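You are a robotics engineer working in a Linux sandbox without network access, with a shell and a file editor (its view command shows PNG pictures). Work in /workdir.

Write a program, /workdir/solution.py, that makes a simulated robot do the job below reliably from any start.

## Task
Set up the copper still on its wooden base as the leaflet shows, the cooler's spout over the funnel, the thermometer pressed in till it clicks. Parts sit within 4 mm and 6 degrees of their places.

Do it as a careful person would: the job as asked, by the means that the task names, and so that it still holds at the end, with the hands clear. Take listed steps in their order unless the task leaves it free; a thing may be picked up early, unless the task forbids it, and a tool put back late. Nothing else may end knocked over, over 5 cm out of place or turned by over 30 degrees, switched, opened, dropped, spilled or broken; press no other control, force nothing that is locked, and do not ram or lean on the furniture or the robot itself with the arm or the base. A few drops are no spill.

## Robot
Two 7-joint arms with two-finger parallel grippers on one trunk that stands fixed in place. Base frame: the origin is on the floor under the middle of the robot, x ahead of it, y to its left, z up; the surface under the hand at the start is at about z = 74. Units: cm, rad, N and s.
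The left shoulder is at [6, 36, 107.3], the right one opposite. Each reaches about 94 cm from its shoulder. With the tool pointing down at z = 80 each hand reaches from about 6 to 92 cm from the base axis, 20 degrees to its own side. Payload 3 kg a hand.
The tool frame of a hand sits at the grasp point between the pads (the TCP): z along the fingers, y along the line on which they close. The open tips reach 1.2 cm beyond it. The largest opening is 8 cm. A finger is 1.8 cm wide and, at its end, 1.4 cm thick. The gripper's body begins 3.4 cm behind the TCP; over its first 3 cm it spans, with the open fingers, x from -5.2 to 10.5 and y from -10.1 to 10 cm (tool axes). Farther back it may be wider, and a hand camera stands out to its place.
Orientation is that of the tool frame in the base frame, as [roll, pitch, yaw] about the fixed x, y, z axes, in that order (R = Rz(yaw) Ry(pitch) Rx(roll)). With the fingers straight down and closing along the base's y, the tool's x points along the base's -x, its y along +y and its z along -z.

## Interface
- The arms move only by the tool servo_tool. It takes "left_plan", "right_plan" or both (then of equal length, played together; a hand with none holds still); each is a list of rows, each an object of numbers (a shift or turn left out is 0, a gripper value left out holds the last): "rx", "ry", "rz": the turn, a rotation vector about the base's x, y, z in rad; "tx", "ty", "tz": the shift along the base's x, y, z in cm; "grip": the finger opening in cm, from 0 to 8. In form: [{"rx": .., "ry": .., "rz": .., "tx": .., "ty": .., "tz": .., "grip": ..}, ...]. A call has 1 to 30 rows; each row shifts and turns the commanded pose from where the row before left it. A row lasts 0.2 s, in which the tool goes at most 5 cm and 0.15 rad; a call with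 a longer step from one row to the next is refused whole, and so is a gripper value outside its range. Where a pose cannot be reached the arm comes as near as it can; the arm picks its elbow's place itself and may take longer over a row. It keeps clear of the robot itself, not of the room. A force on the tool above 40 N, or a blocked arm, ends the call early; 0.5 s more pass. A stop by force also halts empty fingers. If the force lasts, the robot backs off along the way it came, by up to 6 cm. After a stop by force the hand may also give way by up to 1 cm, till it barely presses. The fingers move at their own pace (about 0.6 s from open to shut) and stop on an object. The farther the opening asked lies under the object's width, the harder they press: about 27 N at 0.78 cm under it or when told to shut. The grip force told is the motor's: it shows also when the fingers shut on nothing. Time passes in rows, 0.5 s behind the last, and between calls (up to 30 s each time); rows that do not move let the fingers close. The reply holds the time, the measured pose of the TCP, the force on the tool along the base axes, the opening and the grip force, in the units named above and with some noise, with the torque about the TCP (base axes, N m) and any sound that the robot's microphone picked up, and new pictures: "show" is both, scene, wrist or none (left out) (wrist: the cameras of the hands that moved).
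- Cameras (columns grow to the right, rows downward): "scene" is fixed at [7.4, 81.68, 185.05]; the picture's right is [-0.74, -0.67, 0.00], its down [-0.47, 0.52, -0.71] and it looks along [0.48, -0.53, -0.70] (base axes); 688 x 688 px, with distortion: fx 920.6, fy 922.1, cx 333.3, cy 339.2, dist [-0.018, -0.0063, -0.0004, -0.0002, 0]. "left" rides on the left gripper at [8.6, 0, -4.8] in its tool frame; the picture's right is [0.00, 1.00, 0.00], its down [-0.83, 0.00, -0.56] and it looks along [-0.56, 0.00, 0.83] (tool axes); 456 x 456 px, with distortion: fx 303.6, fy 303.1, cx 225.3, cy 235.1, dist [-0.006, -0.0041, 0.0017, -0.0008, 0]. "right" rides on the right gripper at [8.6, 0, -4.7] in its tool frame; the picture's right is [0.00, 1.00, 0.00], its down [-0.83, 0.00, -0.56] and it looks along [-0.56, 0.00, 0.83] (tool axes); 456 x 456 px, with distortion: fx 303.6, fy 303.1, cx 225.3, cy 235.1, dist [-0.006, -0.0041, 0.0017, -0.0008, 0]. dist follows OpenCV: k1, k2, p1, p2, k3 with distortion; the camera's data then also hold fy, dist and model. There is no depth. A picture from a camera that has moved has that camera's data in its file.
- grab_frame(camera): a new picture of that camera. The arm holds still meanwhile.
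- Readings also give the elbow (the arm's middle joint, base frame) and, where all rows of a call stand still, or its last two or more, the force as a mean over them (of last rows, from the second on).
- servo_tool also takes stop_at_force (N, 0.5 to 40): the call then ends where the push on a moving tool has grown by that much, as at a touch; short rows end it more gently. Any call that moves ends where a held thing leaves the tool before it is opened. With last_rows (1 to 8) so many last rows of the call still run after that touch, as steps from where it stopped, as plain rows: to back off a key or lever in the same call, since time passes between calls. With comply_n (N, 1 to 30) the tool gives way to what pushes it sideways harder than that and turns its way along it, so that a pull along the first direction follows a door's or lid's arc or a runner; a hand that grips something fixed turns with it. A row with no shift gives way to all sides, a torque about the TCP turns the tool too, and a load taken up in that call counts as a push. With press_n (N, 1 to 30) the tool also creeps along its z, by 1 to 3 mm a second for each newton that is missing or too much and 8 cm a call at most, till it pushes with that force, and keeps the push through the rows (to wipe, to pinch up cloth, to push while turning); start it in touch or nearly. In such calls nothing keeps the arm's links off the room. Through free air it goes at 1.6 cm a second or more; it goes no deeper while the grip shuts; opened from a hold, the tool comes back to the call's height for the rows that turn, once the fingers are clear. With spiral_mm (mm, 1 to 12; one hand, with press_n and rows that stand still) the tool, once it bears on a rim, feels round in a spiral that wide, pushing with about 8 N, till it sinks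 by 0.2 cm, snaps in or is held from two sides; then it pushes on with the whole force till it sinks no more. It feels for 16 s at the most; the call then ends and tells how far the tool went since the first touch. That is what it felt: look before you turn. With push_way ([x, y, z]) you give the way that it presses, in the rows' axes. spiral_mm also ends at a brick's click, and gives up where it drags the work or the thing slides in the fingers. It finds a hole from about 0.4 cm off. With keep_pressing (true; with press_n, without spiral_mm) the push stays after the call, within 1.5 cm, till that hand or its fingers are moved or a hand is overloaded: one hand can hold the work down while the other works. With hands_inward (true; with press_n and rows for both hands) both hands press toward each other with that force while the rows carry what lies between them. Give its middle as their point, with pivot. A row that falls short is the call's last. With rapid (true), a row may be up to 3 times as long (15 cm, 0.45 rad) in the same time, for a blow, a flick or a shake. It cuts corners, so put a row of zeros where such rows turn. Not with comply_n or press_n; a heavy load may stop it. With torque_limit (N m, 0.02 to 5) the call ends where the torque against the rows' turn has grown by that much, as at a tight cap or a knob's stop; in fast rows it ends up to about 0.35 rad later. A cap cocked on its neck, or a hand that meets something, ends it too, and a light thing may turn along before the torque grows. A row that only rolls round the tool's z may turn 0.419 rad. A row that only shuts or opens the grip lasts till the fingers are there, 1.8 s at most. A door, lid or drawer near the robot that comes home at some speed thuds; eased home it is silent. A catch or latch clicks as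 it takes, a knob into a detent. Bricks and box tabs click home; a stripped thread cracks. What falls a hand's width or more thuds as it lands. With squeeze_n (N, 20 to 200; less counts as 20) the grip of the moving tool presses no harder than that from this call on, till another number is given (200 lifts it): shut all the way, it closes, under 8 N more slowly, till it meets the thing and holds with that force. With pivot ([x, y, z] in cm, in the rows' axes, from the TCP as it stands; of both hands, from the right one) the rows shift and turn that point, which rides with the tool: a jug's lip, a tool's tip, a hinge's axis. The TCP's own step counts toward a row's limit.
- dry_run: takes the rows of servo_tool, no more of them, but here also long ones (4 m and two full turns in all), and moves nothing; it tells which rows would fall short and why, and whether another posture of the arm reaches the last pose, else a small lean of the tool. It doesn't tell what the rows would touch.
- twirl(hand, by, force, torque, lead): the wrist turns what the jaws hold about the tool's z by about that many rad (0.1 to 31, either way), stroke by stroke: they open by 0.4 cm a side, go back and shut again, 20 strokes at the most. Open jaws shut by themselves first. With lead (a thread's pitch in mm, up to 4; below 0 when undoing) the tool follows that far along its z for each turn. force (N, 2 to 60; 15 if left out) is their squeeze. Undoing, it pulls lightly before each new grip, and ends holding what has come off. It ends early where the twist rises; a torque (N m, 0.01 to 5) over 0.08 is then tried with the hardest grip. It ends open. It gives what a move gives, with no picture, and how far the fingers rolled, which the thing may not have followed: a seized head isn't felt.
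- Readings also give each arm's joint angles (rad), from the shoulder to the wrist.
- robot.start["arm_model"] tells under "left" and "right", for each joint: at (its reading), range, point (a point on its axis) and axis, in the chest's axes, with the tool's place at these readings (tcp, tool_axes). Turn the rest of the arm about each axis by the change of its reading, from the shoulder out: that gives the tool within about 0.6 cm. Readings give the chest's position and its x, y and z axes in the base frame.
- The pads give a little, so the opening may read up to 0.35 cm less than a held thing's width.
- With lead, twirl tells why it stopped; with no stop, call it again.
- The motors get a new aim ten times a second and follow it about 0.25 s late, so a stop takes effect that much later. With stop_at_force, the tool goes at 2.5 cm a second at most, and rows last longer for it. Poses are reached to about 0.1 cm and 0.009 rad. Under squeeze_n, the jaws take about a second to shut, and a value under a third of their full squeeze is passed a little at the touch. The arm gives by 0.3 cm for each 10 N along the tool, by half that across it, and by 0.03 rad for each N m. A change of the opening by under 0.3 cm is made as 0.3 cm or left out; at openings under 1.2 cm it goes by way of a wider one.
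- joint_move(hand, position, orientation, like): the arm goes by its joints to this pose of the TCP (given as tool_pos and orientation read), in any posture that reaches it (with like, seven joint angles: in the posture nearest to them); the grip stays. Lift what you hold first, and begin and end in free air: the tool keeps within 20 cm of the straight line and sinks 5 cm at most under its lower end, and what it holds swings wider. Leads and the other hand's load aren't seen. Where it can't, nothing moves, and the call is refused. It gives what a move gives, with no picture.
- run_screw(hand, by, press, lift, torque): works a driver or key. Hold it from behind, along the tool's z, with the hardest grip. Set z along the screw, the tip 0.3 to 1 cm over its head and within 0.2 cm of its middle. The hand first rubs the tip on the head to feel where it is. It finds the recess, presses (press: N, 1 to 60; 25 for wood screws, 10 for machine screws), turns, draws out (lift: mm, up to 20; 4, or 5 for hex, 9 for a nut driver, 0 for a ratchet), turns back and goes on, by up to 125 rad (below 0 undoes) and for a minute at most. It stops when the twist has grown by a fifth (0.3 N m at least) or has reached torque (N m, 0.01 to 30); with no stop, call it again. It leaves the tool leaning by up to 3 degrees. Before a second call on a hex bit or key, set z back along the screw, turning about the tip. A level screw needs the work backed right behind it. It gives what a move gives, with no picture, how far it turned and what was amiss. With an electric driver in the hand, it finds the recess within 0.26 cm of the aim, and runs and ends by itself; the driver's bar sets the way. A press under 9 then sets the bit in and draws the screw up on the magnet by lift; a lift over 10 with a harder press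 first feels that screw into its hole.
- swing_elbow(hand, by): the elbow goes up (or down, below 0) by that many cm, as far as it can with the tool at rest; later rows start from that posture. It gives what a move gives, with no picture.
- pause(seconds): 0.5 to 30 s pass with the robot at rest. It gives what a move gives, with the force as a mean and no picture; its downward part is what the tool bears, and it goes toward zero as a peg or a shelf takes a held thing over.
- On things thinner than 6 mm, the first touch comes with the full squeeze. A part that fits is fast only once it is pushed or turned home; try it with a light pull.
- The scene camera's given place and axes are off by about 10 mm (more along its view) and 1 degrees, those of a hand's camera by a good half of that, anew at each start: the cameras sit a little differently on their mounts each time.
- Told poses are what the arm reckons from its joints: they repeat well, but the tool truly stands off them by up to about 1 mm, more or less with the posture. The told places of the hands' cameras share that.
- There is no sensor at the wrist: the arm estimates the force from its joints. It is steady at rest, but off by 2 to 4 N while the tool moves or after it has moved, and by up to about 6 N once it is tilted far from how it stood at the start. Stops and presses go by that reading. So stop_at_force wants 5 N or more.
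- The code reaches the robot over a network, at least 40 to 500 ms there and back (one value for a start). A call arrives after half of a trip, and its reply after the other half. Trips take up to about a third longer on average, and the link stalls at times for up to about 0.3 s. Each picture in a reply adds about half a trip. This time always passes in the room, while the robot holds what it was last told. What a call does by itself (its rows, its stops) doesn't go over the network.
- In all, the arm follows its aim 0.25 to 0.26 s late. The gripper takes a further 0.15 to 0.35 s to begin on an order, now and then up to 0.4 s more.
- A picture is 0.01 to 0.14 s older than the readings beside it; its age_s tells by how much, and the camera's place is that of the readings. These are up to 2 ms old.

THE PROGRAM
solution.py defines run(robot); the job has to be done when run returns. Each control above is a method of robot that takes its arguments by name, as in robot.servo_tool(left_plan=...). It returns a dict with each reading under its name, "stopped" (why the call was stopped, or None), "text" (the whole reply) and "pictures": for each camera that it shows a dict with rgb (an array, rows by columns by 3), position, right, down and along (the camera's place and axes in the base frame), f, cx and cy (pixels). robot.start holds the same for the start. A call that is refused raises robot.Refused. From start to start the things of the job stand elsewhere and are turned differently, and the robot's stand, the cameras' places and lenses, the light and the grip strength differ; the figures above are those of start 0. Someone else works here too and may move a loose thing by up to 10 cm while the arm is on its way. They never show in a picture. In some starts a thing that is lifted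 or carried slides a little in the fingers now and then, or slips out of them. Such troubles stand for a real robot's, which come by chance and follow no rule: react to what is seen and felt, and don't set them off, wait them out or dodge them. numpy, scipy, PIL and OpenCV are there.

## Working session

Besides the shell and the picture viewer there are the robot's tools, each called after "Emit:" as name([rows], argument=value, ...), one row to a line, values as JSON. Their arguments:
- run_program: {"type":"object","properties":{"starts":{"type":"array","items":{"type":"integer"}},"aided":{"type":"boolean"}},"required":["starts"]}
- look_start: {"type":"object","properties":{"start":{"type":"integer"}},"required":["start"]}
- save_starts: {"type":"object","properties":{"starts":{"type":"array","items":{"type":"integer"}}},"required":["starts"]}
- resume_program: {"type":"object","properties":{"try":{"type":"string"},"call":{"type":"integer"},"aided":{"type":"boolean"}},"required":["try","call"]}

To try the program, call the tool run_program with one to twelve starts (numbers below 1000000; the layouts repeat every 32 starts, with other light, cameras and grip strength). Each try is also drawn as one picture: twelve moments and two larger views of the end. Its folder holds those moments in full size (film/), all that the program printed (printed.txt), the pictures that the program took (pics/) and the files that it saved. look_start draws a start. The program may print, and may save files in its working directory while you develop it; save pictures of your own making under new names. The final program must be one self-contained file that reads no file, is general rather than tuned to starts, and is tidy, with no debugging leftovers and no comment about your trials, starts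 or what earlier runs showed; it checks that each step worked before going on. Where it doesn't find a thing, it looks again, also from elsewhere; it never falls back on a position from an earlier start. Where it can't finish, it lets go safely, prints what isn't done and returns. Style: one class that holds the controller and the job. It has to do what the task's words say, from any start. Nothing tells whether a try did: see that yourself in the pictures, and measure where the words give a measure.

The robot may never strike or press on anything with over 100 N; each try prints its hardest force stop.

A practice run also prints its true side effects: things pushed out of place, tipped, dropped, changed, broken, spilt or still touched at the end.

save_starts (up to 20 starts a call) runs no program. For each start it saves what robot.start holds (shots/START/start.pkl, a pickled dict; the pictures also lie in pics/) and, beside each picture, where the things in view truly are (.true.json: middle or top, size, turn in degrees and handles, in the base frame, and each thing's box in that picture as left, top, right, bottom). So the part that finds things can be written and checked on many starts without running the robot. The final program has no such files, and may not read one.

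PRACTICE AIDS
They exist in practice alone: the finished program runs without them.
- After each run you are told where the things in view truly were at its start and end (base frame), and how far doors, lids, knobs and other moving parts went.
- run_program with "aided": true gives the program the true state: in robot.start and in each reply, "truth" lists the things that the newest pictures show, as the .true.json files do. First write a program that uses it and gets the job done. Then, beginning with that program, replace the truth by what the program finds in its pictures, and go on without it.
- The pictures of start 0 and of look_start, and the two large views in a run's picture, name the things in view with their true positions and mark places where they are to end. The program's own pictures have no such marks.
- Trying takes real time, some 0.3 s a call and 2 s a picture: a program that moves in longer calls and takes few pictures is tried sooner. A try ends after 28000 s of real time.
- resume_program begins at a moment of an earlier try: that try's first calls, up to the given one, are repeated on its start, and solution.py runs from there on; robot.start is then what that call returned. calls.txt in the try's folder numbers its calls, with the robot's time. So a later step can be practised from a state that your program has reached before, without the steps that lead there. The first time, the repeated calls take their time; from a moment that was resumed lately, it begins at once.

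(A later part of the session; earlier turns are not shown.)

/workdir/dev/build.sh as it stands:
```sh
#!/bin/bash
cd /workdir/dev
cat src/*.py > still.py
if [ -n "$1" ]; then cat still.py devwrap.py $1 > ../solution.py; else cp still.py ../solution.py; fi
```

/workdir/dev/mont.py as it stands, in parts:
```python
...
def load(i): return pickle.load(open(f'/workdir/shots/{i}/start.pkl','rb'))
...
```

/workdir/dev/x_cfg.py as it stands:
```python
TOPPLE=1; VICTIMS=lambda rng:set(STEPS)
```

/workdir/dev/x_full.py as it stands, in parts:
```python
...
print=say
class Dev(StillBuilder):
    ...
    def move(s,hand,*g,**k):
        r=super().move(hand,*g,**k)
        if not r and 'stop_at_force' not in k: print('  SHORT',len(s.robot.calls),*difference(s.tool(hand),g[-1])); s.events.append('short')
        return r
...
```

Emit:
run_program(starts=[29,30,31,32,33,34,35,36], aided=true)

```text
start 29: the program ran to its end; ended at 626 s after 348 calls; force stops 0; side effects: none; picture: runs/022_start29/film.png
truly, at the start (base frame, cm): still base middle [76.6, 4.3, 79.2], turned -79.0 degrees; spirit burner middle [61.3, 27.9, 75.9], turned -86.0 degrees; stove ring middle [74.3, 29.7, 77.1], turned -114.0 degrees; copper pot middle [88.4, 28.6, 78.9], turned -84.0 degrees; rosemary sieve middle [58.8, 39.3, 77.4], turned -108.0 degrees; copper dome middle [75.0, 45.8, 78.3], turned -67.0 degrees; small flask middle [56.6, 9.8, 76.3], turned -91.0 degrees; small funnel middle [59.0, -7.5, 77.3], turned -94.0 degrees; copper cooler middle [84.6, -19.9, 78.2], turned -89.0 degrees; copper coil middle [76.5, -34.4, 79.6], turned -98.0 degrees; swan neck pipe middle [63.9, -28.2, 80.2], turned -75.0 degrees; thermometer middle [59.4, -2.2, 77.1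], turned -94.0 degrees; pipe holder middle [63.9, -28.2, 77.3], turned -75.0 degrees; drilled block middle [59.2, -4.8, 75.5], turned -94.0 degrees
truly, at the end (base frame, cm): still base middle [76.6, 4.3, 79.2], turned -79.0 degrees; spirit burner middle [78.1, 12.2, 77.9], turned -86.0 degrees; stove ring middle [78.1, 12.2, 79.1], turned -138.0 degrees; copper pot middle [78.1, 12.2, 86.1], turned -92.0 degrees; copper dome middle [78.1, 12.1, 94.4], turned -95.0 degrees; small flask middle [72.6, -4.1, 78.3], turned -70.0 degrees; small funnel middle [72.6, -4.2, 81.0], turned -110.0 degrees; copper cooler middle [78.6, -3.0, 87.7], turned -79.0 degrees; copper coil middle [80.9, -2.6, 89.5], turned -78.0 degrees; swan neck pipe middle [79.5, 4.7, 98.3], turned -79.0 degrees; thermometer middle [78.1, 12.1, 103.0], turned -70.0 degrees; pipe holder middle [63.9, -28.2, 77.3], turned -75.0 degrees
done 11 |lost:burner 0deg S unconfirmed:burner 0deg 1deg S short search:flask:1 |lost:coil 0deg S short []

start 30: the program ran to its end; ended at 426 s after 275 calls; force stops 0; side effects: none; picture: runs/022_start30/film.png
truly, at the start (base frame, cm): still base middle [76.0, 3.5, 79.2], turned -88.0 degrees; spirit burner middle [63.4, 24.5, 75.9], turned -90.0 degrees; stove ring middle [73.8, 30.9, 77.1], turned -96.0 degrees; copper pot middle [87.9, 28.4, 78.9], turned -84.0 degrees; rosemary sieve middle [61.3, 34.4, 77.4], turned -100.0 degrees; copper dome middle [68.0, 44.5, 78.3], turned -87.0 degrees; small flask middle [58.7, 12.8, 76.3], turned -103.0 degrees; small funnel middle [58.3, -1.4, 77.3], turned -82.0 degrees; copper cooler middle [80.6, -20.6, 78.2], turned -89.0 degrees; copper coil middle [82.0, -32.9, 79.6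], turned -65.0 degrees; swan neck pipe middle [62.2, -24.5, 80.2], turned -79.0 degrees; thermometer middle [57.6, 4.0, 77.1], turned -82.0 degrees; pipe holder middle [62.2, -24.5, 77.3], turned -79.0 degrees; drilled block middle [57.9, 1.3, 75.5], turned -82.0 degrees
truly, at the end (base frame, cm): still base middle [76.0, 3.5, 79.2], turned -88.0 degrees; spirit burner middle [78.8, 11.1, 77.9], turned -157.0 degrees; stove ring middle [78.8, 11.2, 79.1], turned -88.0 degrees; copper pot middle [78.9, 11.2, 86.1], turned -93.0 degrees; copper dome middle [78.9, 11.3, 94.4], turned -115.0 degrees; small flask middle [70.9, -4.1, 78.3], turned -110.0 degrees; small funnel middle [70.9, -4.1, 81.0], turned -98.0 degrees; copper cooler middle [77.0, -3.9, 87.7], turned -87.0 degrees; copper coil middle [79.4, -3.7, 89.5], turned -46.0 degrees; swan neck pipe middle [79.1, 3.9, 98.3], turned -88.0 degrees; thermometer middle [78.9, 11.3, 103.0], turned -68.0 degrees; pipe holder middle [62.2, -24.5, 77.3], turned -79.0 degrees
done 11 short []

start 31: the program ran to its end; ended at 409 s after 274 calls; force stops 0; side effects: none; picture: runs/022_start31/film.png
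truly, at the start (base frame, cm): still base middle [78.5, 5.9, 79.2], turned -83.0 degrees; spirit burner middle [59.5, 24.5, 75.9], turned -102.0 degrees; stove ring middle [71.4, 30.2, 77.1], turned -86.0 degrees; copper pot middle [85.1, 30.1, 78.9], turned -87.0 degrees; rosemary sieve middle [59.7, 35.8, 77.4], turned -73.0 degrees; copper dome middle [73.8, 42.3, 78.3], turned -96.0 degrees; small flask middle [58.8, 13.2, 76.3], turned -96.0 degrees; small funnel middle [62.6, -1.8, 77.3], turned -85.0 degrees; copper cooler middle [80.9, -19.4, 78.2], turned -80.0 degrees; copper coil middle [82.7, -31.0, 79.6], turned -107.0 degrees; swan neck pipe middle [61.3, -22.0, 80.2], turned -114.0 degrees; thermometer middle [62.1, 3.6, 77.1], turned -85.0 degrees; pipe holder middle [61.3, -22.0, 77.3], turned -114.0 degrees; drilled block middle [62.4, 0.9, 75.5], turned -85.0 degrees
truly, at the end (base frame, cm): still base middle [78.5, 5.9, 79.2], turned -83.0 degrees; spirit burner middle [80.5, 13.8, 77.9], turned -171.0 degrees; stove ring middle [80.6, 13.7, 79.1], turned -83.0 degrees; copper pot middle [80.5, 13.7, 86.1], turned -99.0 degrees; copper dome middle [80.6, 13.8, 94.4], turned -121.0 degrees; small flask middle [74.1, -2.2, 78.3], turned -99.0 degrees; small funnel middle [74.1, -2.2, 81.0], turned -113.0 degrees; copper cooler middle [80.1, -1.5, 87.7], turned -82.0 degrees; copper coil middle [82.5, -1.2, 89.5], turned -82.0 degrees; swan neck pipe middle [81.5, 6.3, 98.3], turned -82.0 degrees; thermometer middle [80.5, 13.7, 103.0], turned -64.0 degrees; pipe holder middle [61.3, -22.0, 77.3], turned -114.0 degrees
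done 11 slid:coil []

start 32: the program ran to its end; ended at 498 s after 275 calls; force stops 0; side effects: none; picture: runs/022_start32/film.png
truly, at the start (base frame, cm): still base middle [78.9, 3.4, 79.2], turned -88.0 degrees; spirit burner middle [63.1, 26.4, 75.9], turned -73.0 degrees; stove ring middle [73.0, 30.5, 77.1], turned -84.0 degrees; copper pot middle [92.3, 30.7, 78.9], turned -114.0 degrees; rosemary sieve middle [58.2, 35.9, 77.4], turned -110.0 degrees; copper dome middle [74.4, 45.8, 78.3], turned -64.0 degrees; small flask middle [61.8, 17.6, 76.3], turned -87.0 degrees; small funnel middle [61.5, -6.9, 77.3], turned -56.0 degrees; copper cooler middle [81.6, -19.9, 78.2], turned -91.0 degrees; copper coil middle [81.9, -31.3, 79.6], turned -97.0 degrees; swan neck pipe middle [66.9, -29.5, 80.2], turned -87.0 degrees; thermometer middle [58.4, -2.5, 77.1], turned -56.0 degrees; drilled block middle [59.9, -4.7, 75.5], turned -56.0 degrees; pipe holder middle [66.9, -29.5, 77.3], turned -87.0 degrees
truly, at the end (base frame, cm): still base middle [78.9, 3.4, 79.2], turned -88.0 degrees; spirit burner middle [81.6, 11.0, 77.9], turned -91.0 degrees; stove ring middle [81.6, 10.9, 79.1], turned -88.0 degrees; copper pot middle [81.6, 11.0, 86.1], turned -132.0 degrees; copper dome middle [81.5, 11.1, 94.4], turned -92.0 degrees; small flask middle [73.7, -4.3, 78.3], turned -95.0 degrees; small funnel middle [73.7, -4.3, 81.0], turned -98.0 degrees; copper cooler middle [79.8, -4.1, 87.7], turned -87.0 degrees; copper coil middle [82.2, -3.9, 89.5], turned -73.0 degrees; swan neck pipe middle [81.9, 3.7, 98.3], turned -88.0 degrees; thermometer middle [81.5, 11.1, 103.0], turned -68.0 degrees; pipe holder middle [66.9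, -29.5, 77.3], turned -87.0 degrees
done 11  []

start 33: the program ran to its end; ended at 537 s after 311 calls; force stops 0; side effects: none; picture: runs/022_start33/film.png
truly, at the start (base frame, cm): still base middle [79.2, 4.1, 79.2], turned -83.0 degrees; spirit burner middle [59.8, 28.4, 75.9], turned -93.0 degrees; stove ring middle [71.0, 28.2, 77.1], turned -92.0 degrees; copper pot middle [84.2, 28.1, 78.9], turned -97.0 degrees; rosemary sieve middle [58.8, 39.2, 77.4], turned -95.0 degrees; copper dome middle [82.5, 45.3, 78.3], turned -118.0 degrees; small flask middle [63.6, 11.7, 76.3], turned -100.0 degrees; small funnel middle [58.0, -0.8, 77.3], turned -93.0 degrees; copper cooler middle [84.1, -19.9, 78.2], turned -83.0 degrees; copper coil middle [77.3, -33.0, 79.6], turned -70.0 degrees; swan neck pipe middle [62.1, -23.8, 80.2], turned -107.0 degrees; thermometer middle [58.3, 4.6, 77.1], turned -93.0 degrees; pipe holder middle [62.1, -23.8, 77.3], turned -107.0 degrees; drilled block middle [58.1, 1.9, 75.5], turned -93.0 degrees
truly, at the end (base frame, cm): still base middle [79.2, 4.1, 79.2], turned -83.0 degrees; spirit burner middle [81.2, 12.0, 77.9], turned -104.0 degrees; stove ring middle [81.2, 11.9, 79.1], turned -143.0 degrees; copper pot middle [81.3, 11.9, 86.1], turned -109.0 degrees; copper dome middle [81.2, 11.9, 94.4], turned -156.0 degrees; small flask middle [74.7, -4.0, 78.3], turned -88.0 degrees; small funnel middle [74.7, -4.0, 81.0], turned -152.0 degrees; copper cooler middle [80.9, -3.3, 87.7], turned -82.0 degrees; copper coil middle [83.2, -3.0, 89.5], turned -45.0 degrees; swan neck pipe middle [82.2, 4.5, 98.3], turned -82.0 degrees; thermometer middle [81.2, 12.0, 103.0], turned -72.0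 degrees; pipe holder middle [62.1, -23.8, 77.3], turned -107.0 degrees
done 11 |lost:burner 0deg S search:stove:1 S search:flask:1 search:flask:1 []

start 34: the program ran to its end; ended at 430 s after 286 calls; force stops 0; side effects: none; picture: runs/022_start34/film.png
truly, at the start (base frame, cm): still base middle [73.1, 4.0, 79.2], turned -91.0 degrees; spirit burner middle [59.8, 26.7, 75.9], turned -84.0 degrees; stove ring middle [70.3, 25.8, 77.1], turned -90.0 degrees; copper pot middle [95.1, 27.9, 78.9], turned -119.0 degrees; rosemary sieve middle [67.6, 36.2, 77.4], turned -107.0 degrees; copper dome middle [78.3, 40.2, 78.3], turned -65.0 degrees; small flask middle [57.4, 10.5, 76.3], turned -95.0 degrees; small funnel middle [59.0, -4.5, 77.3], turned -90.0 degrees; copper cooler middle [80.4, -20.1, 78.2], turned -86.0 degrees; copper coil middle [82.1, -33.9, 79.6], turned -125.0 degrees; swan neck pipe middle [68.0, -25.9, 80.2], turned -86.0 degrees; thermometer middle [59.1, 0.9, 77.1], turned -90.0 degrees; pipe holder middle [68.0, -25.9, 77.3], turned -86.0 degrees; drilled block middle [59.1, -1.8, 75.5], turned -90.0 degrees; leaflet middle [105.8, -22.0, 87.3], turned -88.0 degrees
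truly, at the end (base frame, cm): still base middle [73.1, 4.0, 79.2], turned -91.0 degrees; spirit burner middle [76.2, 11.5, 77.9], turned -105.0 degrees; stove ring middle [76.2, 11.4, 79.1], turned -91.0 degrees; copper pot middle [76.3, 11.4, 86.1], turned -130.0 degrees; copper dome middle [76.3, 11.5, 94.4], turned -86.0 degrees; small flask middle [67.4, -3.4, 78.3], turned -96.0 degrees; small funnel middle [67.4, -3.3, 81.0], turned -101.0 degrees; copper cooler middle [73.5, -3.5, 87.7], turned -90.0 degrees; copper coil middle [75.9, -3.5, 89.5], turned -95.0 degrees; swan neck pipe middle [76.1, 4.0, 98.3], turned -91.0 degrees; thermometer middle [76.2, 11.5, 103.0], turned -71.0 degrees; pipe holder middle [68.0, -25.9, 77.3], turned -86.0 degrees
done 11 search:flask:1 search:flask:1 unconfirmed:flask search:flask:1 S short []

start 35: the program ran to its end; ended at 445 s after 279 calls; force stops 0; side effects: none; picture: runs/022_start35/film.png
truly, at the start (base frame, cm): still base middle [78.5, 4.3, 79.2], turned -90.0 degrees; spirit burner middle [60.4, 28.3, 75.9], turned -73.0 degrees; stove ring middle [72.1, 28.9, 77.1], turned -97.0 degrees; copper pot middle [93.6, 28.4, 78.9], turned -78.0 degrees; rosemary sieve middle [60.5, 39.5, 77.4], turned -93.0 degrees; copper dome middle [77.4, 43.0, 78.3], turned -110.0 degrees; small flask middle [59.3, 12.1, 76.3], turned -110.0 degrees; small funnel middle [62.4, -2.0, 77.3], turned -107.0 degrees; copper cooler middle [81.7, -18.7, 78.2], turned -73.0 degrees; copper coil middle [82.7, -31.9, 79.6], turned -63.0 degrees; swan neck pipe middle [67.0, -26.0, 80.2], turned -76.0 degrees; thermometer middle [63.9, 3.2, 77.1], turned -107.0 degrees; pipe holder middle [67.0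, -26.0, 77.3], turned -76.0 degrees; drilled block middle [63.2, 0.6, 75.5], turned -107.0 degrees
truly, at the end (base frame, cm): still base middle [78.5, 4.3, 79.2], turned -90.0 degrees; spirit burner middle [81.4, 11.9, 77.9], turned -143.0 degrees; stove ring middle [81.5, 11.9, 79.1], turned -90.0 degrees; copper pot middle [81.6, 11.9, 86.1], turned -98.0 degrees; copper dome middle [81.6, 11.9, 94.4], turned -130.0 degrees; small flask middle [73.1, -3.3, 78.3], turned -119.0 degrees; small funnel middle [73.2, -3.2, 81.0], turned -140.0 degrees; copper cooler middle [79.1, -3.2, 87.7], turned -90.0 degrees; copper coil middle [81.6, -3.2, 89.5], turned -52.0 degrees; swan neck pipe middle [81.6, 4.4, 98.3], turned -90.0 degrees; thermometer middle [81.5, 11.9, 103.0], turned -71.0 degrees; pipe holder middle [67.0, -26.0, 77.3], turned -76.0 degrees
done 11 search:flask:0 0deg []

start 36: the program ran to its end; ended at 426 s after 275 calls; force stops 0; side effects: none; picture: runs/022_start36/film.png
truly, at the start (base frame, cm): still base middle [76.4, 4.4, 79.2], turned -104.0 degrees; spirit burner middle [59.9, 26.5, 75.9], turned -84.0 degrees; stove ring middle [72.7, 28.7, 77.1], turned -85.0 degrees; copper pot middle [88.8, 32.5, 78.9], turned -81.0 degrees; rosemary sieve middle [60.2, 37.8, 77.4], turned -75.0 degrees; copper dome middle [75.1, 42.6, 78.3], turned -71.0 degrees; small flask middle [58.4, 9.4, 76.3], turned -95.0 degrees; small funnel middle [57.6, -8.0, 77.3], turned -93.0 degrees; copper cooler middle [82.8, -18.7, 78.2], turned -85.0 degrees; copper coil middle [84.5, -32.0, 79.6], turned -64.0 degrees; swan neck pipe middle [67.3, -27.0, 80.2], turned -85.0 degrees; thermometer middle [57.9, -2.6, 77.1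], turned -93.0 degrees; pipe holder middle [67.3, -27.0, 77.3], turned -85.0 degrees; drilled block middle [57.8, -5.3, 75.5], turned -93.0 degrees; leaflet middle [103.4, -23.7, 87.3], turned -96.0 degrees
truly, at the end (base frame, cm): still base middle [76.4, 4.4, 79.2], turned -104.0 degrees; spirit burner middle [81.2, 10.9, 77.9], turned -149.0 degrees; stove ring middle [81.2, 10.9, 79.1], turned -104.0 degrees; copper pot middle [81.2, 10.9, 86.1], turned -95.0 degrees; copper dome middle [81.1, 11.0, 94.4], turned -91.0 degrees; small flask middle [69.3, -1.5, 78.3], turned -83.0 degrees; small funnel middle [69.3, -1.5, 81.0], turned -153.0 degrees; copper cooler middle [75.2, -3.0, 87.7], turned -104.0 degrees; copper coil middle [77.5, -3.5, 89.5], turned -43.0 degrees; swan neck pipe middle [79.3, 3.7, 98.3], turned -104.0 degrees; thermometer middle [81.1, 11.0, 103.0], turned -63.0 degrees; pipe holder middle [67.3, -27.0, 77.3], turned -85.0 degrees
done 11 short short slid:pipe []
```

```bash
cd /workdir/runs && grep -h -B1 SHORT 022_start*/dev.txt | cut -c1-150; echo; sed -n 1,32p 022_start29/dev.txt | cut -c1-170; grep -h "confirm.* coil" 022_start*/dev.txt | awk '{print $2,$3,$7,$8,$9}' | tr '\n' ';' | cut -c1-900
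```

```text
  lowered [ 0.05 -0.03  0.02]
  SHORT 136 [0.08 0.01 0.55] [-0.01  0.    0.  ]
--
  lowered [0.05 0.02 0.14]
  SHORT 312 [-0.05 -0.06  0.53] [-0.   -0.01  0.  ]
--
  lowered [0.11 0.09 0.02]
  SHORT 218 [0.06 0.05 0.55] [0. 0. 0.]
--
  lowered [ 0.07 -0.01  0.02]
  SHORT 206 [0.01 0.01 0.53] [0. 0. 0.]
--
  lowered [0.04 0.02 0.02]
  SHORT 46 [0.02 0.01 0.5 ] [0. 0. 0.]
--
  lowered [ 0.07  0.07 -0.  ]
  SHORT 218 [0.04 0.07 0.51] [ 0.   -0.01 -0.  ]

== burner left seat cost 1.3 w 4.72 lean 0>0 tool 5>5 [0.   0.   2.12] call 29
  confirm 31 burner [61.32 27.92  0.05] y0.0 l0.0 d [ 0.06 -0.06  0.  ] e0.93 c0.49 n153 TRUE d[0.02 0.02 0.08] tilt0 
  confirm 34 burner [61.47 27.89  0.05] y0.0 l0.0 d [ 0.15 -0.02  0.  ] e0.51 c0.57 n228 TRUE d[ 0.17 -0.01  0.08] tilt0 
  track 36 w4.73 a0.83 n210 d [-0.01 -0.01 -0.  ] [-0.   -0.01 -0.01] TRUE d[0.01 0.01 0.08] tilt0 l0
   [call 37] STOP stopped in row 4 (left hand): the held thing left the tool
  LOST 37 w0.00 [61.28 27.87  3.09] y0.0 l0.4
  locate 42 burner [61.29 27.88] 3s [61.29 27.94  0.07] y120.0 l0.1 e0.81 c0.53 n287 TRUE d[-0.01  0.03  0.1 ] tilt0
  inspect 51
== burner left seat cost 1.3 w 4.72 lean 0>0 tool 5>5 [0.   0.   2.12] call 54
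  confirm 56 burner [61.34 27.92  0.05] y120.0 l0.0 d [ 0.05 -0.01  0.  ] e0.92 c0.54 n152 TRUE d[0.04 0.02 0.08] tilt0 
  confirm 59 burner [61.34 27.92  0.05] y120.0 l0.0 d [0. 0. 0.] e0.03 c0.11 n236 TRUE d[-0.26  6.92  0.08] tilt0 NO
  locate 65 burner [61.34 27.92] 2s [61.66 21.01  0.09] y120.0 l0.4 e0.84 c0.55 n287 TRUE d[0.07 0.01 0.12] tilt0
  locate 71 burner [61.67 21.01] 3s [61.62 21.01  0.09] y0.0 l0.6 e0.80 c0.51 n285 TRUE d[ 0.04 -0.    0.12] tilt0
== burner left seat cost 1.3 w 4.72 lean 0>0 tool 5>5 [0.   0.   2.12] call 77
  confirm 79 burner [61.71 20.99  0.05] y0.0 l0.0 d [ 0.04 -0.    0.  ] e0.93 c0.50 n152 TRUE d[ 0.11 -0.01  0.08] tilt0 
  confirm 82 burner [61.83 20.94  0.05] y0.0 l0.0 d [ 0.12 -0.05  0.  ] e0.62 c0.56 n231 TRUE d[ 0.23 -0.06  0.08] tilt0 
  track 84 w4.73 a0.80 n223 d [-0.01 -0.02  0.  ] [ 0.    0.01 -0.02] TRUE d[ 0.1  -0.03 -0.02] tilt0 l0
  track 87 w4.73 a0.68 n223 TRUE d[ 0.06 -0.    0.03] tilt0 l0
    seat base e0.35 d[-0.04  0.02  0.1 ]
  track 89 w4.73 a0.66 n223 TRUE d[ 0.11 -0.    0.02] tilt0 l0
    seat base e0.21 d[-0.04  0.02  0.1 ]
   [call 91] STOP stopped in row 12 (left hand): touch
  track 92 w4.73 a0.66 n167 TRUE d[ 0.07  0.02 -0.02] tilt0 l0
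  lowered [ 0.07 -0.03  0.  ]
  confirm 96 burner [78.19 12.24  2.05] y0.6 l0.0 d [ 0.09 -0.01  0.  ] e0.74 c0.47 n132 TRUE d[0.09 0.04 0.08] tilt0 
== stove left seat cost 0.0 w 0.42 lean 0>0 tool 0>0 [-0.78 -4.42  5.4 ] call 98
  confirm 100 stove [74.31 29.78  0.05] y5.9 l0.0 d [-0.    0.02  0.  ] e0.73 c0.74 n795 TRUE d[0.01 0.08 0.03] tilt0 
  confirm 103 stove [74.37 29.72  0.05] y6.1 l0.0 d [ 0.06 -0.06  0.  ] e0.58 c0.69 n759 TRUE d[0.07 0.02 0.03] tilt0 
  track 105 w0.42 a0.78 n571 d [-0.01 -0.01 -0.01] [-0.08 -0.01 -0.11] TRUE d[-0.    0.07  0.02] tilt0 l0
  track 108 w0.42 a0.55 n570 d [ 0.15 -0.1  -0.12] [-0.94 -1.54 -0.08] TRUE d[0.01 0.08 0.03] tilt2 l2
    seat base e0.74 d[-0.04  0.02  0.1 ]
  track 110 w0.42 a0.53 n570 TRUE d[ 0.05  0.01 -0.02] tilt0 l0
249 coil 0.05] y-82.3 l0.0;252 coil 0.05] y-84.9 l0.0;274 coil 0.05] y-81.0 l0.0;277 coil 0.05] y-83.2 l0.0;293 coil y-59.1 l0.0 d;201 coil 0.05] y-65.6 l0.0;204 coil 0.05] y-66.2 l0.0;220 coil y-46.8 l0.0 d;201 coil 0.05] y-143.8 l0.0;204 coil 0.05] y-142.1 l0.0;220 coil y-123.3 l0.0 d;201 coil 0.05] y-72.0 l0.0;204 coil 0.05] y-73.1 l0.0;220 coil y-47.3 l0.0 d;237 coil 0.05] y-46.8 l0.0;240 coil 0.05] y-50.9 l0.0;256 coil y-23.2 l0.0 d;212 coil 0.05] y-169.8 l0.0;215 coil 0.05] y-168.3 l0.0;231 coil y-140.7 l0.0 d;207 coil 0.05] y-64.0 l0.0;210 coil 0.05] y-64.8 l0.0;225 coil y-49.9 l0.0 d;201 coil 0.05] y-45.3 l0.0;204 coil 0.05] y-49.1 l0.0;220 coil y-24.4 l0.0 d;
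```

```bash
cd /workdir/dev && cat > t_c.py <<'EOF'
import pickle,sys,numpy as np
np.set_printoptions(precision=2,suppress=True,linewidth=200)
L=pickle.load(open('/workdir/runs/%s/log.pkl'%sys.argv[1],'rb')); h=sys.argv[2]
for i in eval(sys.argv[3]):
    n,kw,r=L['calls'][i-1]
    if n=='grab_frame': continue
    rows=kw.get(h+'_plan',[]); tot=[sum(x.get(k,0) for x in rows) for k in('tx','ty','tz')]
    print(i,len(rows),np.array(tot),[x['grip'] for x in rows if 'grip' in x],np.array(r[h+'_tool_pos']),'F',np.array(r[h+'_force']),'w',r[h+'_gripper_width'],(r['stopped'] or '')[:20],r.get('heard',''))
EOF
ulimit -v 3000000; python3 t_c.py 022_start36 left "range(41,48)"; python3 t_c.py 022_start36 right "range(212,220)"; grep -n "flask" ../runs/022_start35/dev.txt | cut -c1-150 | head -5;  grep -n "flask" ../runs/022_start34/dev.txt | cut -c1-150 | head -8
```

```text
42 2 [ 0.   -0.01 -0.58] [] [81.19 10.89 79.34] F [-0.5  2.3  0.2] w 4.71  
43 12 [ 0.   0.  -1.5] [] [81.27 10.95 78.26] F [-1.3  1.9  7.2] w 4.68  
45 1 [0 0 0] [6.32] [81.26 10.95 78.25] F [-0.3  0.9  1.2] w 6.29  
46 6 [-0.72  0.7   8.42] [] [80.52 11.64 86.17] F [-0.8  1.3  0.5] w 6.29  
47 1 [0 0 0] [8.0] [80.51 11.63 86.17] F [-0.9  1.1  0.5] w 8.0  
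212 2 [-0.03  0.02 -0.53] [] [ 77.48  -3.52 103.06] F [ 0.1  0.2 -1.8] w 2.23  
213 30 [ 0.    0.   -4.44] [] [77.45 -3.61 98.54] F [-1.   1.3  1.2] w 2.23  
214 30 [ 0.    0.   -4.44] [] [77.48 -3.52 94.45] F [-1.3  1.5  4.8] w 2.23  
215 2 [ 0.    0.   -0.15] [] [77.48 -3.52 94.44] F [-2.3  1.1  7.5] w 2.23  
217 1 [0 0 0] [3.8400000000000003] [77.48 -3.52 94.44] F [-0.2  0.5  0.9] w 3.81  
218 6 [-1.39 -0.69  8.31] [] [ 76.05  -4.28 102.24] F [-1.  -0.8 -0.1] w 3.81  
219 1 [0 0 0] [8.0] [ 76.05  -4.28 102.23] F [-1.  -0.7  0. ] w 7.94  
46:  search flask 1 NOT FOUND TRUE d[0.   0.09 0.09] tilt0
47:  locate 116 flask [59.3  12.19] 6s [59.33 12.14  0.06] y60.0 l0.0 e0.59 c0.77 n318 TRUE d[0.03 0.04 0.1 ] tilt0
60:== flask left seat cost 0.6 w 2.13 lean 0>0 tool 23>23 [0.   0.   4.86] call 141
61:  confirm 143 flask [59.34 12.18  0.05] y60.0 l0.0 d [ 0.    0.04 -0.  ] e0.73 c0.74 n160 TRUE d[0.04 0.08 0.08] tilt0 
62:  confirm 146 flask [59.49 12.09  0.05] y60.0 l0.0 d [ 0.16 -0.09  0.  ] e0.60 c0.78 n232 TRUE d[ 0.19 -0.01  0.09] tilt0 
35:  search flask 1 [57.39 10.36  0.05] y0.0 l0.0 TRUE d[-0.01 -0.14  0.09] tilt0
59:  search flask 1 [57.33 10.63  0.05] y0.0 l0.0 TRUE d[-0.07  0.13  0.08] tilt0
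60:== flask left seat cost 0.6 w 2.13 lean 0>0 tool 23>23 [0.   0.   4.86] call 135
61:  confirm 137 flask [57.29 10.58  0.05] y0.0 l0.0 d [-0.04 -0.06 -0.  ] e0.69 c0.72 n152 TRUE d[-0.11  0.08  0.08] tilt0 
62:  confirm 140 flask [57.29 10.58  0.05] y0.0 l0.0 d [0. 0. 0.] e0.07 c0.29 n223 TRUE d[-1.71  3.08  0.08] tilt0 NO
63:  search flask 1 [58.97  7.54  0.05] y0.0 l0.0 TRUE d[-0.03  0.04  0.08] tilt0
64:== flask left seat cost 0.6 w 2.13 lean 0>0 tool 23>23 [0.   0.   4.86] call 146
65:  confirm 148 flask [58.94  7.45  0.05] y0.0 l0.0 d [-0.03 -0.09 -0.  ] e0.73 c0.72 n154 TRUE d[-0.06 -0.05  0.08] tilt0 
```

```bash
cd /workdir/dev && sed -i "s/if not r and 'stop_at_force' not in k:/if not r and 'stop_at_force' not in k and k.get('stride')!=2.0:/" x_full.py && echo "TOPPLE=0; VICTIMS=lambda rng:{'pipe','thermometer','funnel',*rng.choice(['burner','stove','pot','sieve','dome','flask','cooler','coil'],2,replace=False)}" > x_cfg.py && ./build.sh "x_full.py x_fall.py x_cfg.py"
```

```text
(no output)
```

Emit:
run_program(starts=[37,38,39,40], aided=true)

```text
start 37: the program ran to its end; ended at 1389 s after 641 calls; force stops 0; side effects: none; picture: runs/023_start37/film.png
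truly, at the start (base frame, cm): still base middle [78.2, 3.5, 79.2], turned -84.0 degrees; spirit burner middle [61.3, 25.9, 75.9], turned -116.0 degrees; stove ring middle [74.6, 27.0, 77.1], turned -70.0 degrees; copper pot middle [91.1, 31.4, 78.9], turned -61.0 degrees; rosemary sieve middle [62.7, 37.6, 77.4], turned -69.0 degrees; copper dome middle [73.7, 42.6, 78.3], turned -77.0 degrees; small flask middle [56.4, 14.6, 76.3], turned -95.0 degrees; small funnel middle [57.7, -1.1, 77.3], turned -102.0 degrees; copper cooler middle [85.2, -19.5, 78.2], turned -80.0 degrees; copper coil middle [74.8, -31.9, 79.6], turned -110.0 degrees; swan neck pipe middle [63.7, -25.7, 80.2], turned -89.0 degrees; thermometer middle [58.8, 4.2, 77.1], turned -102.0 degrees; pipe holder middle [63.7, -25.7, 77.3], turned -89.0 degrees; drilled block middle [58.2, 1.6, 75.5], turned -102.0 degrees
truly, at the end (base frame, cm): still base middle [78.2, 3.5, 79.2], turned -84.0 degrees; spirit burner middle [80.3, 11.3, 77.9], turned -179.0 degrees; stove ring middle [80.3, 11.2, 79.1], turned -84.0 degrees; copper pot middle [80.3, 11.2, 86.1], turned -75.0 degrees; copper dome middle [80.3, 11.3, 94.4], turned -100.0 degrees; small flask middle [73.5, -4.5, 78.3], turned -89.0 degrees; small funnel middle [61.8, -3.6, 75.2], turned -128.0 degrees; copper cooler middle [79.7, -3.9, 87.7], turned -84.0 degrees; copper coil middle [82.0, -3.6, 89.5], turned -90.0 degrees; swan neck pipe middle [81.2, 3.9, 98.3], turned -83.0 degrees; thermometer middle [80.3, 11.3, 103.0], turned 65.0 degrees; pipe holder middle [63.7, -25.7, 77.3], turned -89.0 degrees
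done 10 |lost:burner 1deg S |lost:burner 0deg S |lost:sieve ? ? ? ? ? ? ? ? 85deg 85deg search:flask:0 0deg U 0deg S 1deg |lost:funnel 56deg GIVEUP(there is no way to grip the funnel) |lost:cooler 0deg S slid:cooler |lost:pipe ? ? 93deg 93deg 93deg S |lost:thermometer 179deg 180deg L slid:thermometer slid:thermometer 90deg S spiral:thermometer spiral:thermometer [457, 535]

start 38: the program ran to its end; ended at 1318 s after 431 calls; force stops 0; side effects: none; picture: runs/023_start38/film.png
truly, at the start (base frame, cm): still base middle [77.7, 6.0, 79.2], turned -89.0 degrees; spirit burner middle [56.9, 22.2, 75.9], turned -100.0 degrees; stove ring middle [71.6, 29.9, 77.1], turned -97.0 degrees; copper pot middle [88.2, 33.1, 78.9], turned -77.0 degrees; rosemary sieve middle [57.9, 34.5, 77.4], turned -104.0 degrees; copper dome middle [68.6, 45.6, 78.3], turned -73.0 degrees; small flask middle [57.4, 11.2, 76.3], turned -73.0 degrees; small funnel middle [58.0, -4.4, 77.3], turned -84.0 degrees; copper cooler middle [86.6, -16.2, 78.2], turned -82.0 degrees; copper coil middle [74.0, -25.4, 79.6], turned -99.0 degrees; swan neck pipe middle [59.0, -22.0, 80.2], turned -82.0 degrees; thermometer middle [57.4, 0.9, 77.1], turned -84.0 degrees; pipe holder middle [59.0, -22.0, 77.3], turned -82.0 degrees; drilled block middle [57.7, -1.7, 75.5], turned -84.0 degrees
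truly, at the end (base frame, cm): still base middle [77.7, 6.0, 79.2], turned -89.0 degrees; spirit burner middle [80.7, 13.5, 77.9], turned -100.0 degrees; stove ring middle [80.7, 13.6, 79.1], turned -89.0 degrees; copper pot middle [80.7, 13.6, 86.1], turned -96.0 degrees; copper dome middle [80.7, 13.6, 94.4], turned -105.0 degrees; small flask middle [72.3, -1.6, 78.3], turned -72.0 degrees; small funnel middle [72.3, -1.6, 81.0], turned -97.0 degrees; copper cooler middle [78.3, -1.7, 87.7], turned -87.0 degrees; copper coil middle [80.7, -1.5, 89.5], turned -89.0 degrees; swan neck pipe middle [110.7, 3.8, 75.0], turned -91.0 degrees; pipe holder middle [59.0, -22.0, 77.3], turned -82.0 degrees
done 9 |lost:dome 0deg S |lost:funnel 1deg |lost:coil 1deg |lost:pipe ? ? ? ? ? ? ? ? ? ? ? ? ? ? ? ? ? ? ? ? ? ? ? GIVEUP(the pipe isn't in sight) [272]

start 39: the program ran to its end; ended at 649 s after 314 calls; force stops 0; side effects: none; picture: runs/023_start39/film.png
truly, at the start (base frame, cm): still base middle [75.4, 5.9, 79.2], turned -97.0 degrees; spirit burner middle [62.7, 27.0, 75.9], turned -77.0 degrees; stove ring middle [73.7, 30.2, 77.1], turned -84.0 degrees; copper pot middle [87.9, 31.1, 78.9], turned -98.0 degrees; rosemary sieve middle [66.4, 40.2, 77.4], turned -88.0 degrees; copper dome middle [75.3, 43.4, 78.3], turned -81.0 degrees; small flask middle [58.1, 8.4, 76.3], turned -91.0 degrees; small funnel middle [57.3, -9.1, 77.3], turned -92.0 degrees; copper cooler middle [86.8, -17.8, 78.2], turned -91.0 degrees; copper coil middle [80.4, -30.4, 79.6], turned -69.0 degrees; swan neck pipe middle [62.8, -24.0, 80.2], turned -100.0 degrees; thermometer middle [57.6, -3.7, 77.1], turned -92.0 degrees; pipe holder middle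 [62.8, -24.0, 77.3], turned -100.0 degrees; drilled block middle [57.5, -6.4, 75.5], turned -92.0 degrees
truly, at the end (base frame, cm): still base middle [75.4, 5.9, 79.2], turned -97.0 degrees; spirit burner middle [79.2, 13.0, 77.9], turned -129.0 degrees; stove ring middle [79.2, 13.1, 79.1], turned -97.0 degrees; copper pot middle [79.3, 13.0, 86.1], turned -115.0 degrees; copper dome middle [79.4, 13.0, 94.4], turned -102.0 degrees; small flask middle [69.1, -0.9, 78.3], turned -68.0 degrees; small funnel middle [69.1, -0.8, 81.0], turned 135.0 degrees; copper cooler middle [75.1, -1.5, 87.7], turned -96.0 degrees; copper coil middle [94.8, -19.2, 77.6], turned 143.0 degrees; swan neck pipe middle [62.8, -24.0, 80.2], turned -100.0 degrees; thermometer middle [57.6, -3.7, 77.1], turned -92.0 degrees; pipe holder middle [62.8, -24.0, 77.3], turned -100.0 degrees
done 8 search:burner:1 S |lost:dome 0deg S |lost:funnel 56deg S |lost:coil ? ? ? 90deg 90deg GIVEUP(there is no way to grip the coil) [271]

start 40: the program ran to its end; ended at 566 s after 337 calls; force stops 0; side effects: none; picture: runs/023_start40/film.png
truly, at the start (base frame, cm): still base middle [78.6, 3.4, 79.2], turned -89.0 degrees; spirit burner middle [61.1, 23.5, 75.9], turned -116.0 degrees; stove ring middle [72.6, 28.1, 77.1], turned -100.0 degrees; copper pot middle [88.9, 32.5, 78.9], turned -87.0 degrees; rosemary sieve middle [63.5, 39.9, 77.4], turned -55.0 degrees; copper dome middle [75.1, 41.9, 78.3], turned -97.0 degrees; small flask middle [63.5, 12.0, 76.3], turned -78.0 degrees; small funnel middle [64.0, -2.3, 77.3], turned -86.0 degrees; copper cooler middle [82.7, -19.3, 78.2], turned -85.0 degrees; copper coil middle [82.9, -32.0, 79.6],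 turned -56.0 degrees; swan neck pipe middle [61.6, -25.3, 80.2], turned -79.0 degrees; thermometer middle [63.6, 3.1, 77.1], turned -86.0 degrees; pipe holder middle [61.6, -25.3, 77.3], turned -79.0 degrees; drilled block middle [63.8, 0.4, 75.5], turned -86.0 degrees
truly, at the end (base frame, cm): still base middle [78.6, 3.4, 79.2], turned -89.0 degrees; spirit burner middle [81.6, 11.0, 77.9], turned -151.0 degrees; stove ring middle [81.6, 10.9, 79.1], turned -149.0 degrees; copper pot middle [81.6, 10.9, 86.1], turned -106.0 degrees; copper dome middle [81.6, 10.9, 94.4], turned -117.0 degrees; small flask middle [73.3, -4.2, 78.3], turned -76.0 degrees; small funnel middle [73.3, -4.2, 81.0], turned -58.0 degrees; copper cooler middle [79.3, -4.2, 87.7], turned -89.0 degrees; copper coil middle [81.8, -4.2, 89.5], turned -37.0 degrees; swan neck pipe middle [71.5, -12.5, 75.5], turned -19.0 degrees; thermometer middle [63.5, 3.2, 77.1], turned -89.0 degrees; pipe holder middle [61.6, -25.3, 77.3], turned -79.0 degrees
done 9 |lost:burner 0deg S |lost:flask 1deg S |lost:funnel 0deg S |lost:pipe 67deg search:block:1 GIVEUP(there is no way to grip the pipe) []
```

```bash
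cd /workdir/runs && grep -h -B3 GIVEUP 023_start37/dev.txt 023_start39/dev.txt 023_start40/dev.txt | grep -v inspect | cut -c1-160; cat ../dev/show.py | head -30; grep -A14 "LOST" 023_start37/dev.txt | grep -A14 "LOST 1[0-9][0-9]" | cut -c1-130 | head -14
```

```text
  LOST 358 w5.18 [62.36 -1.93  8.44] y-117.0 l0.7
  locate 364 funnel [62.37 -1.91] 7s [62.17 -2.46  0.62] y-113.4 l56.4 e0.80 c0.58 n322 TRUE d[0.02 0.01 0.2 ] tilt55
GIVEUP there is no way to grip the funnel
--
  locate 295 coil [ 95. -12.] 33s [ 91.19 -23.87   3.51] y-45.0 l90.3 e0.60 c0.61 n882 TRUE d[-0.19 -0.24 -0.12] tilt90
  locate 301 coil [ 94.59 -19.43] 58s [ 91.16 -23.91   3.62] y144.3 l90.2 e0.62 c0.62 n1328 TRUE d[-0.25 -0.25 -0.  ] tilt90
GIVEUP there is no way to grip the coil
--
  locate 324 pipe [ 70.05 -13.39] 110s [ 70.34 -16.42  -0.34] y-18.8 l66.6 e0.76 c0.75 n487 TRUE d[ 0.03  0.13 -0.01] tilt67
  search block 1 [63.46  0.65  0.05] y-89.8 l0.0 TRUE d[-0.04  0.05  0.03] tilt0
GIVEUP there is no way to grip the pipe
from replay import *
def noted(path):
    b,V,log=views_of(path); V={v.call:v for v in V}
    N={}
    for c,at,m,h in log['notes']: N[c]=(at,m,h)
    return b,V,N,log
if __name__=='__main__':
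    b,V,N,log=noted(sys.argv[1]); cols=int(sys.argv[2]); ims=[]
    for item in eval(sys.argv[3]):
        if isinstance(item,int): item=(item,)
        c=item[0]; v=V[c]; b.at,b.mount=dict(N[c][0]),dict(N[c][1]); S=int(sys.argv[4]) if len(sys.argv)>4 else 456
        names=None if len(sys.argv)<6 else []
        if len(item)>1:
            p=455-project(v,apply(b.from_camera(v)@b.at[item[1]],(0,0,item[2]))); r=item[3]
            k=4; im=draw(b,v,names,scale=k); im=cv2.getRectSubPix(im,(2*r*k,2*r*k),tuple((p+.5)*k))
        else: im=draw(b,v,names,scale=2)
        im=cv2.resize(im,(S,S),interpolation=cv2.INTER_AREA); cv2.putText(im,f"{c} {v.hand} {N[c][2] or ''}",(5,18),0,0.55,(0,255,255),1); ims.append(im)
    sheet(ims,cols)
  LOST 175 w2.59 [77.29 16.13 23.06] y-19.3 l0.2
  locate 181 sieve [80.53 11.23] 8s NOT FOUND
  locate 187 sieve [77.32 16.13] 5s NOT FOUND
  locate 193 sieve [78. 22.] 5s NOT FOUND
  locate 199 sieve [78.  5.] 4s NOT FOUND
  locate 205 sieve [61. 22.] 5s NOT FOUND
  locate 211 sieve [95. 22.] 3s NOT FOUND
  locate 217 sieve [61.  5.] 9s NOT FOUND
  locate 223 sieve [95.  5.] 5s NOT FOUND
  locate 229 sieve [78. 39.] 6s [89.13 37.38  2.28] y120.2 l85.0 e0.60 c0.53 n358 TRUE d[-0.02  0.17  0.17] tilt84
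  locate 235 sieve [87.98 40.57] 4s [89.22 37.43  2.25] y110.8 l84.9 e0.57 c0.55 n416 TRUE d[0.07 0.22 0.16] tilt84
  inspect 244 burn 0.00/0 stov 0.47/303 pot 0.66/265
  search flask 1 NOT FOUND TRUE d[0.11 0.21 0.08] tilt0
  locate 249 flask [56.51 14.81] 5s [56.51 14.66  0.13] y120.0 l0.3 e0.68 c0.68 n318 TRUE d[0.1  0.06 0.16] tilt0
```

```bash
cd /workdir/dev && ulimit -v 3000000; python3 show.py ../runs/023_start37 1 "[362]" 400 && cp o.png o1.png; python3 show.py ../runs/023_start39 1 "[299]" 400 && cp o.png o2.png; python3 show.py ../runs/023_start40 1 "[322]" 400 && cp o.png o3.png; python3 -c "
import cv2,numpy as np
cv2.imwrite('o.png',np.hstack([cv2.imread(f'o{i}.png') for i in (1,2,3)]))"; sed -n 1,40p replay.py
```

```text
from still import *
import pickle,json,sys,time,glob
np.set_printoptions(suppress=True,precision=2,linewidth=200)
NAMES={'still base':'base','spirit burner':'burner','stove ring':'stove','copper pot':'pot','rosemary sieve':'sieve','copper dome':'dome','small flask':'flask','small funnel':'funnel','copper cooler':'cooler','copper coil':'coil','swan neck pipe':'pipe','thermometer':'thermometer','pipe holder':'holder','drilled block':'block'}
def truth_poses(things):
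    out={}
    for t in things:
        if t['name'] not in NAMES: continue
        n=NAMES[t['name']]; T=pose([*t['centre'][:2],t['foot_top_z'][0]],[0,0,np.radians(t['yaw'])])
        out[n]=T@pose([0,2.35,0]) if n=='cooler' else T
    return out
def start_truth(i):
    out={}
    for c in('left','right','scene'): out.update(truth_poses(json.load(open(f'/workdir/shots/{i%32}/pics/000_{c}.true.json'))['things']))
    return out
class Refused(Exception): pass
class Replay:
    Refused=Refused
        s.log=pickle.load(open(path+'/log.pkl','rb')); s.start=s.log['start']; s.k=0
    def __getattr__(s,name):
        def call(**kw):
            n,k,r=s.log['calls'][s.k]; assert n==name,(s.k,n,name); s.k+=1; return r
        return call
def views_of(path):
    """builder with logged mounts + all views"""
    R=Replay(path); b=StillBuilder(R); V=[]
    for k,(n,kw,r) in enumerate(R.log['calls']):
        if n=='grab_frame':
            R.k=k; v=b.look(kw['camera']); v.call=k+1; V.append(v)
        else: b.now.update(r)
    if 'mount' in R.log: b.mount=dict(R.log['mount'])
    return b,V,R.log
def draw(b,v,names=None,scale=2,col=(0,255,0)):
    im=cv2.resize(v.rgb[...,::-1],None,fx=scale,fy=scale,interpolation=cv2.INTER_CUBIC)
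    for n in (b.at if names is None else names):
        for p in b.trace(v,n,5).pixels: cv2.circle(im,tuple(np.int32(np.round((p+.5)*scale-.5))),1 if scale>1.5 else 0,col,-1)
    return im[::-1,::-1].copy()
def sheet(ims,cols,out='o.png'):
    ims=list(ims)Traceback (most recent call last):
  File "/workdir/dev/show.py", line 11, in <module>
    c=item[0]; v=V[c]; b.at,b.mount=dict(N[c][0]),dict(N[c][1]); S=int(sys.argv[4]) if len(sys.argv)>4 else 456
                 ~^^^
KeyError: 362
Traceback (most recent call last):
  File "/workdir/dev/show.py", line 11, in <module>
    c=item[0]; v=V[c]; b.at,b.mount=dict(N[c][0]),dict(N[c][1]); S=int(sys.argv[4]) if len(sys.argv)>4 else 456
                 ~^^^
KeyError: 322
Traceback (most recent call last):
  File "<string>", line 3, in <module>
    cv2.imwrite('o.png',np.hstack([cv2.imread(f'o{i}.png') for i in (1,2,3)]))
                        ~~~~~~~~~^^^^^^^^^^^^^^^^^^^^^^^^^^^^^^^^^^^^^^^^^^^^
ValueError: all the input array dimensions except for the concatenation axis must match exactly, but along dimension 0, the array at index 0 has size 230 and the array at index 1 has size 400
```

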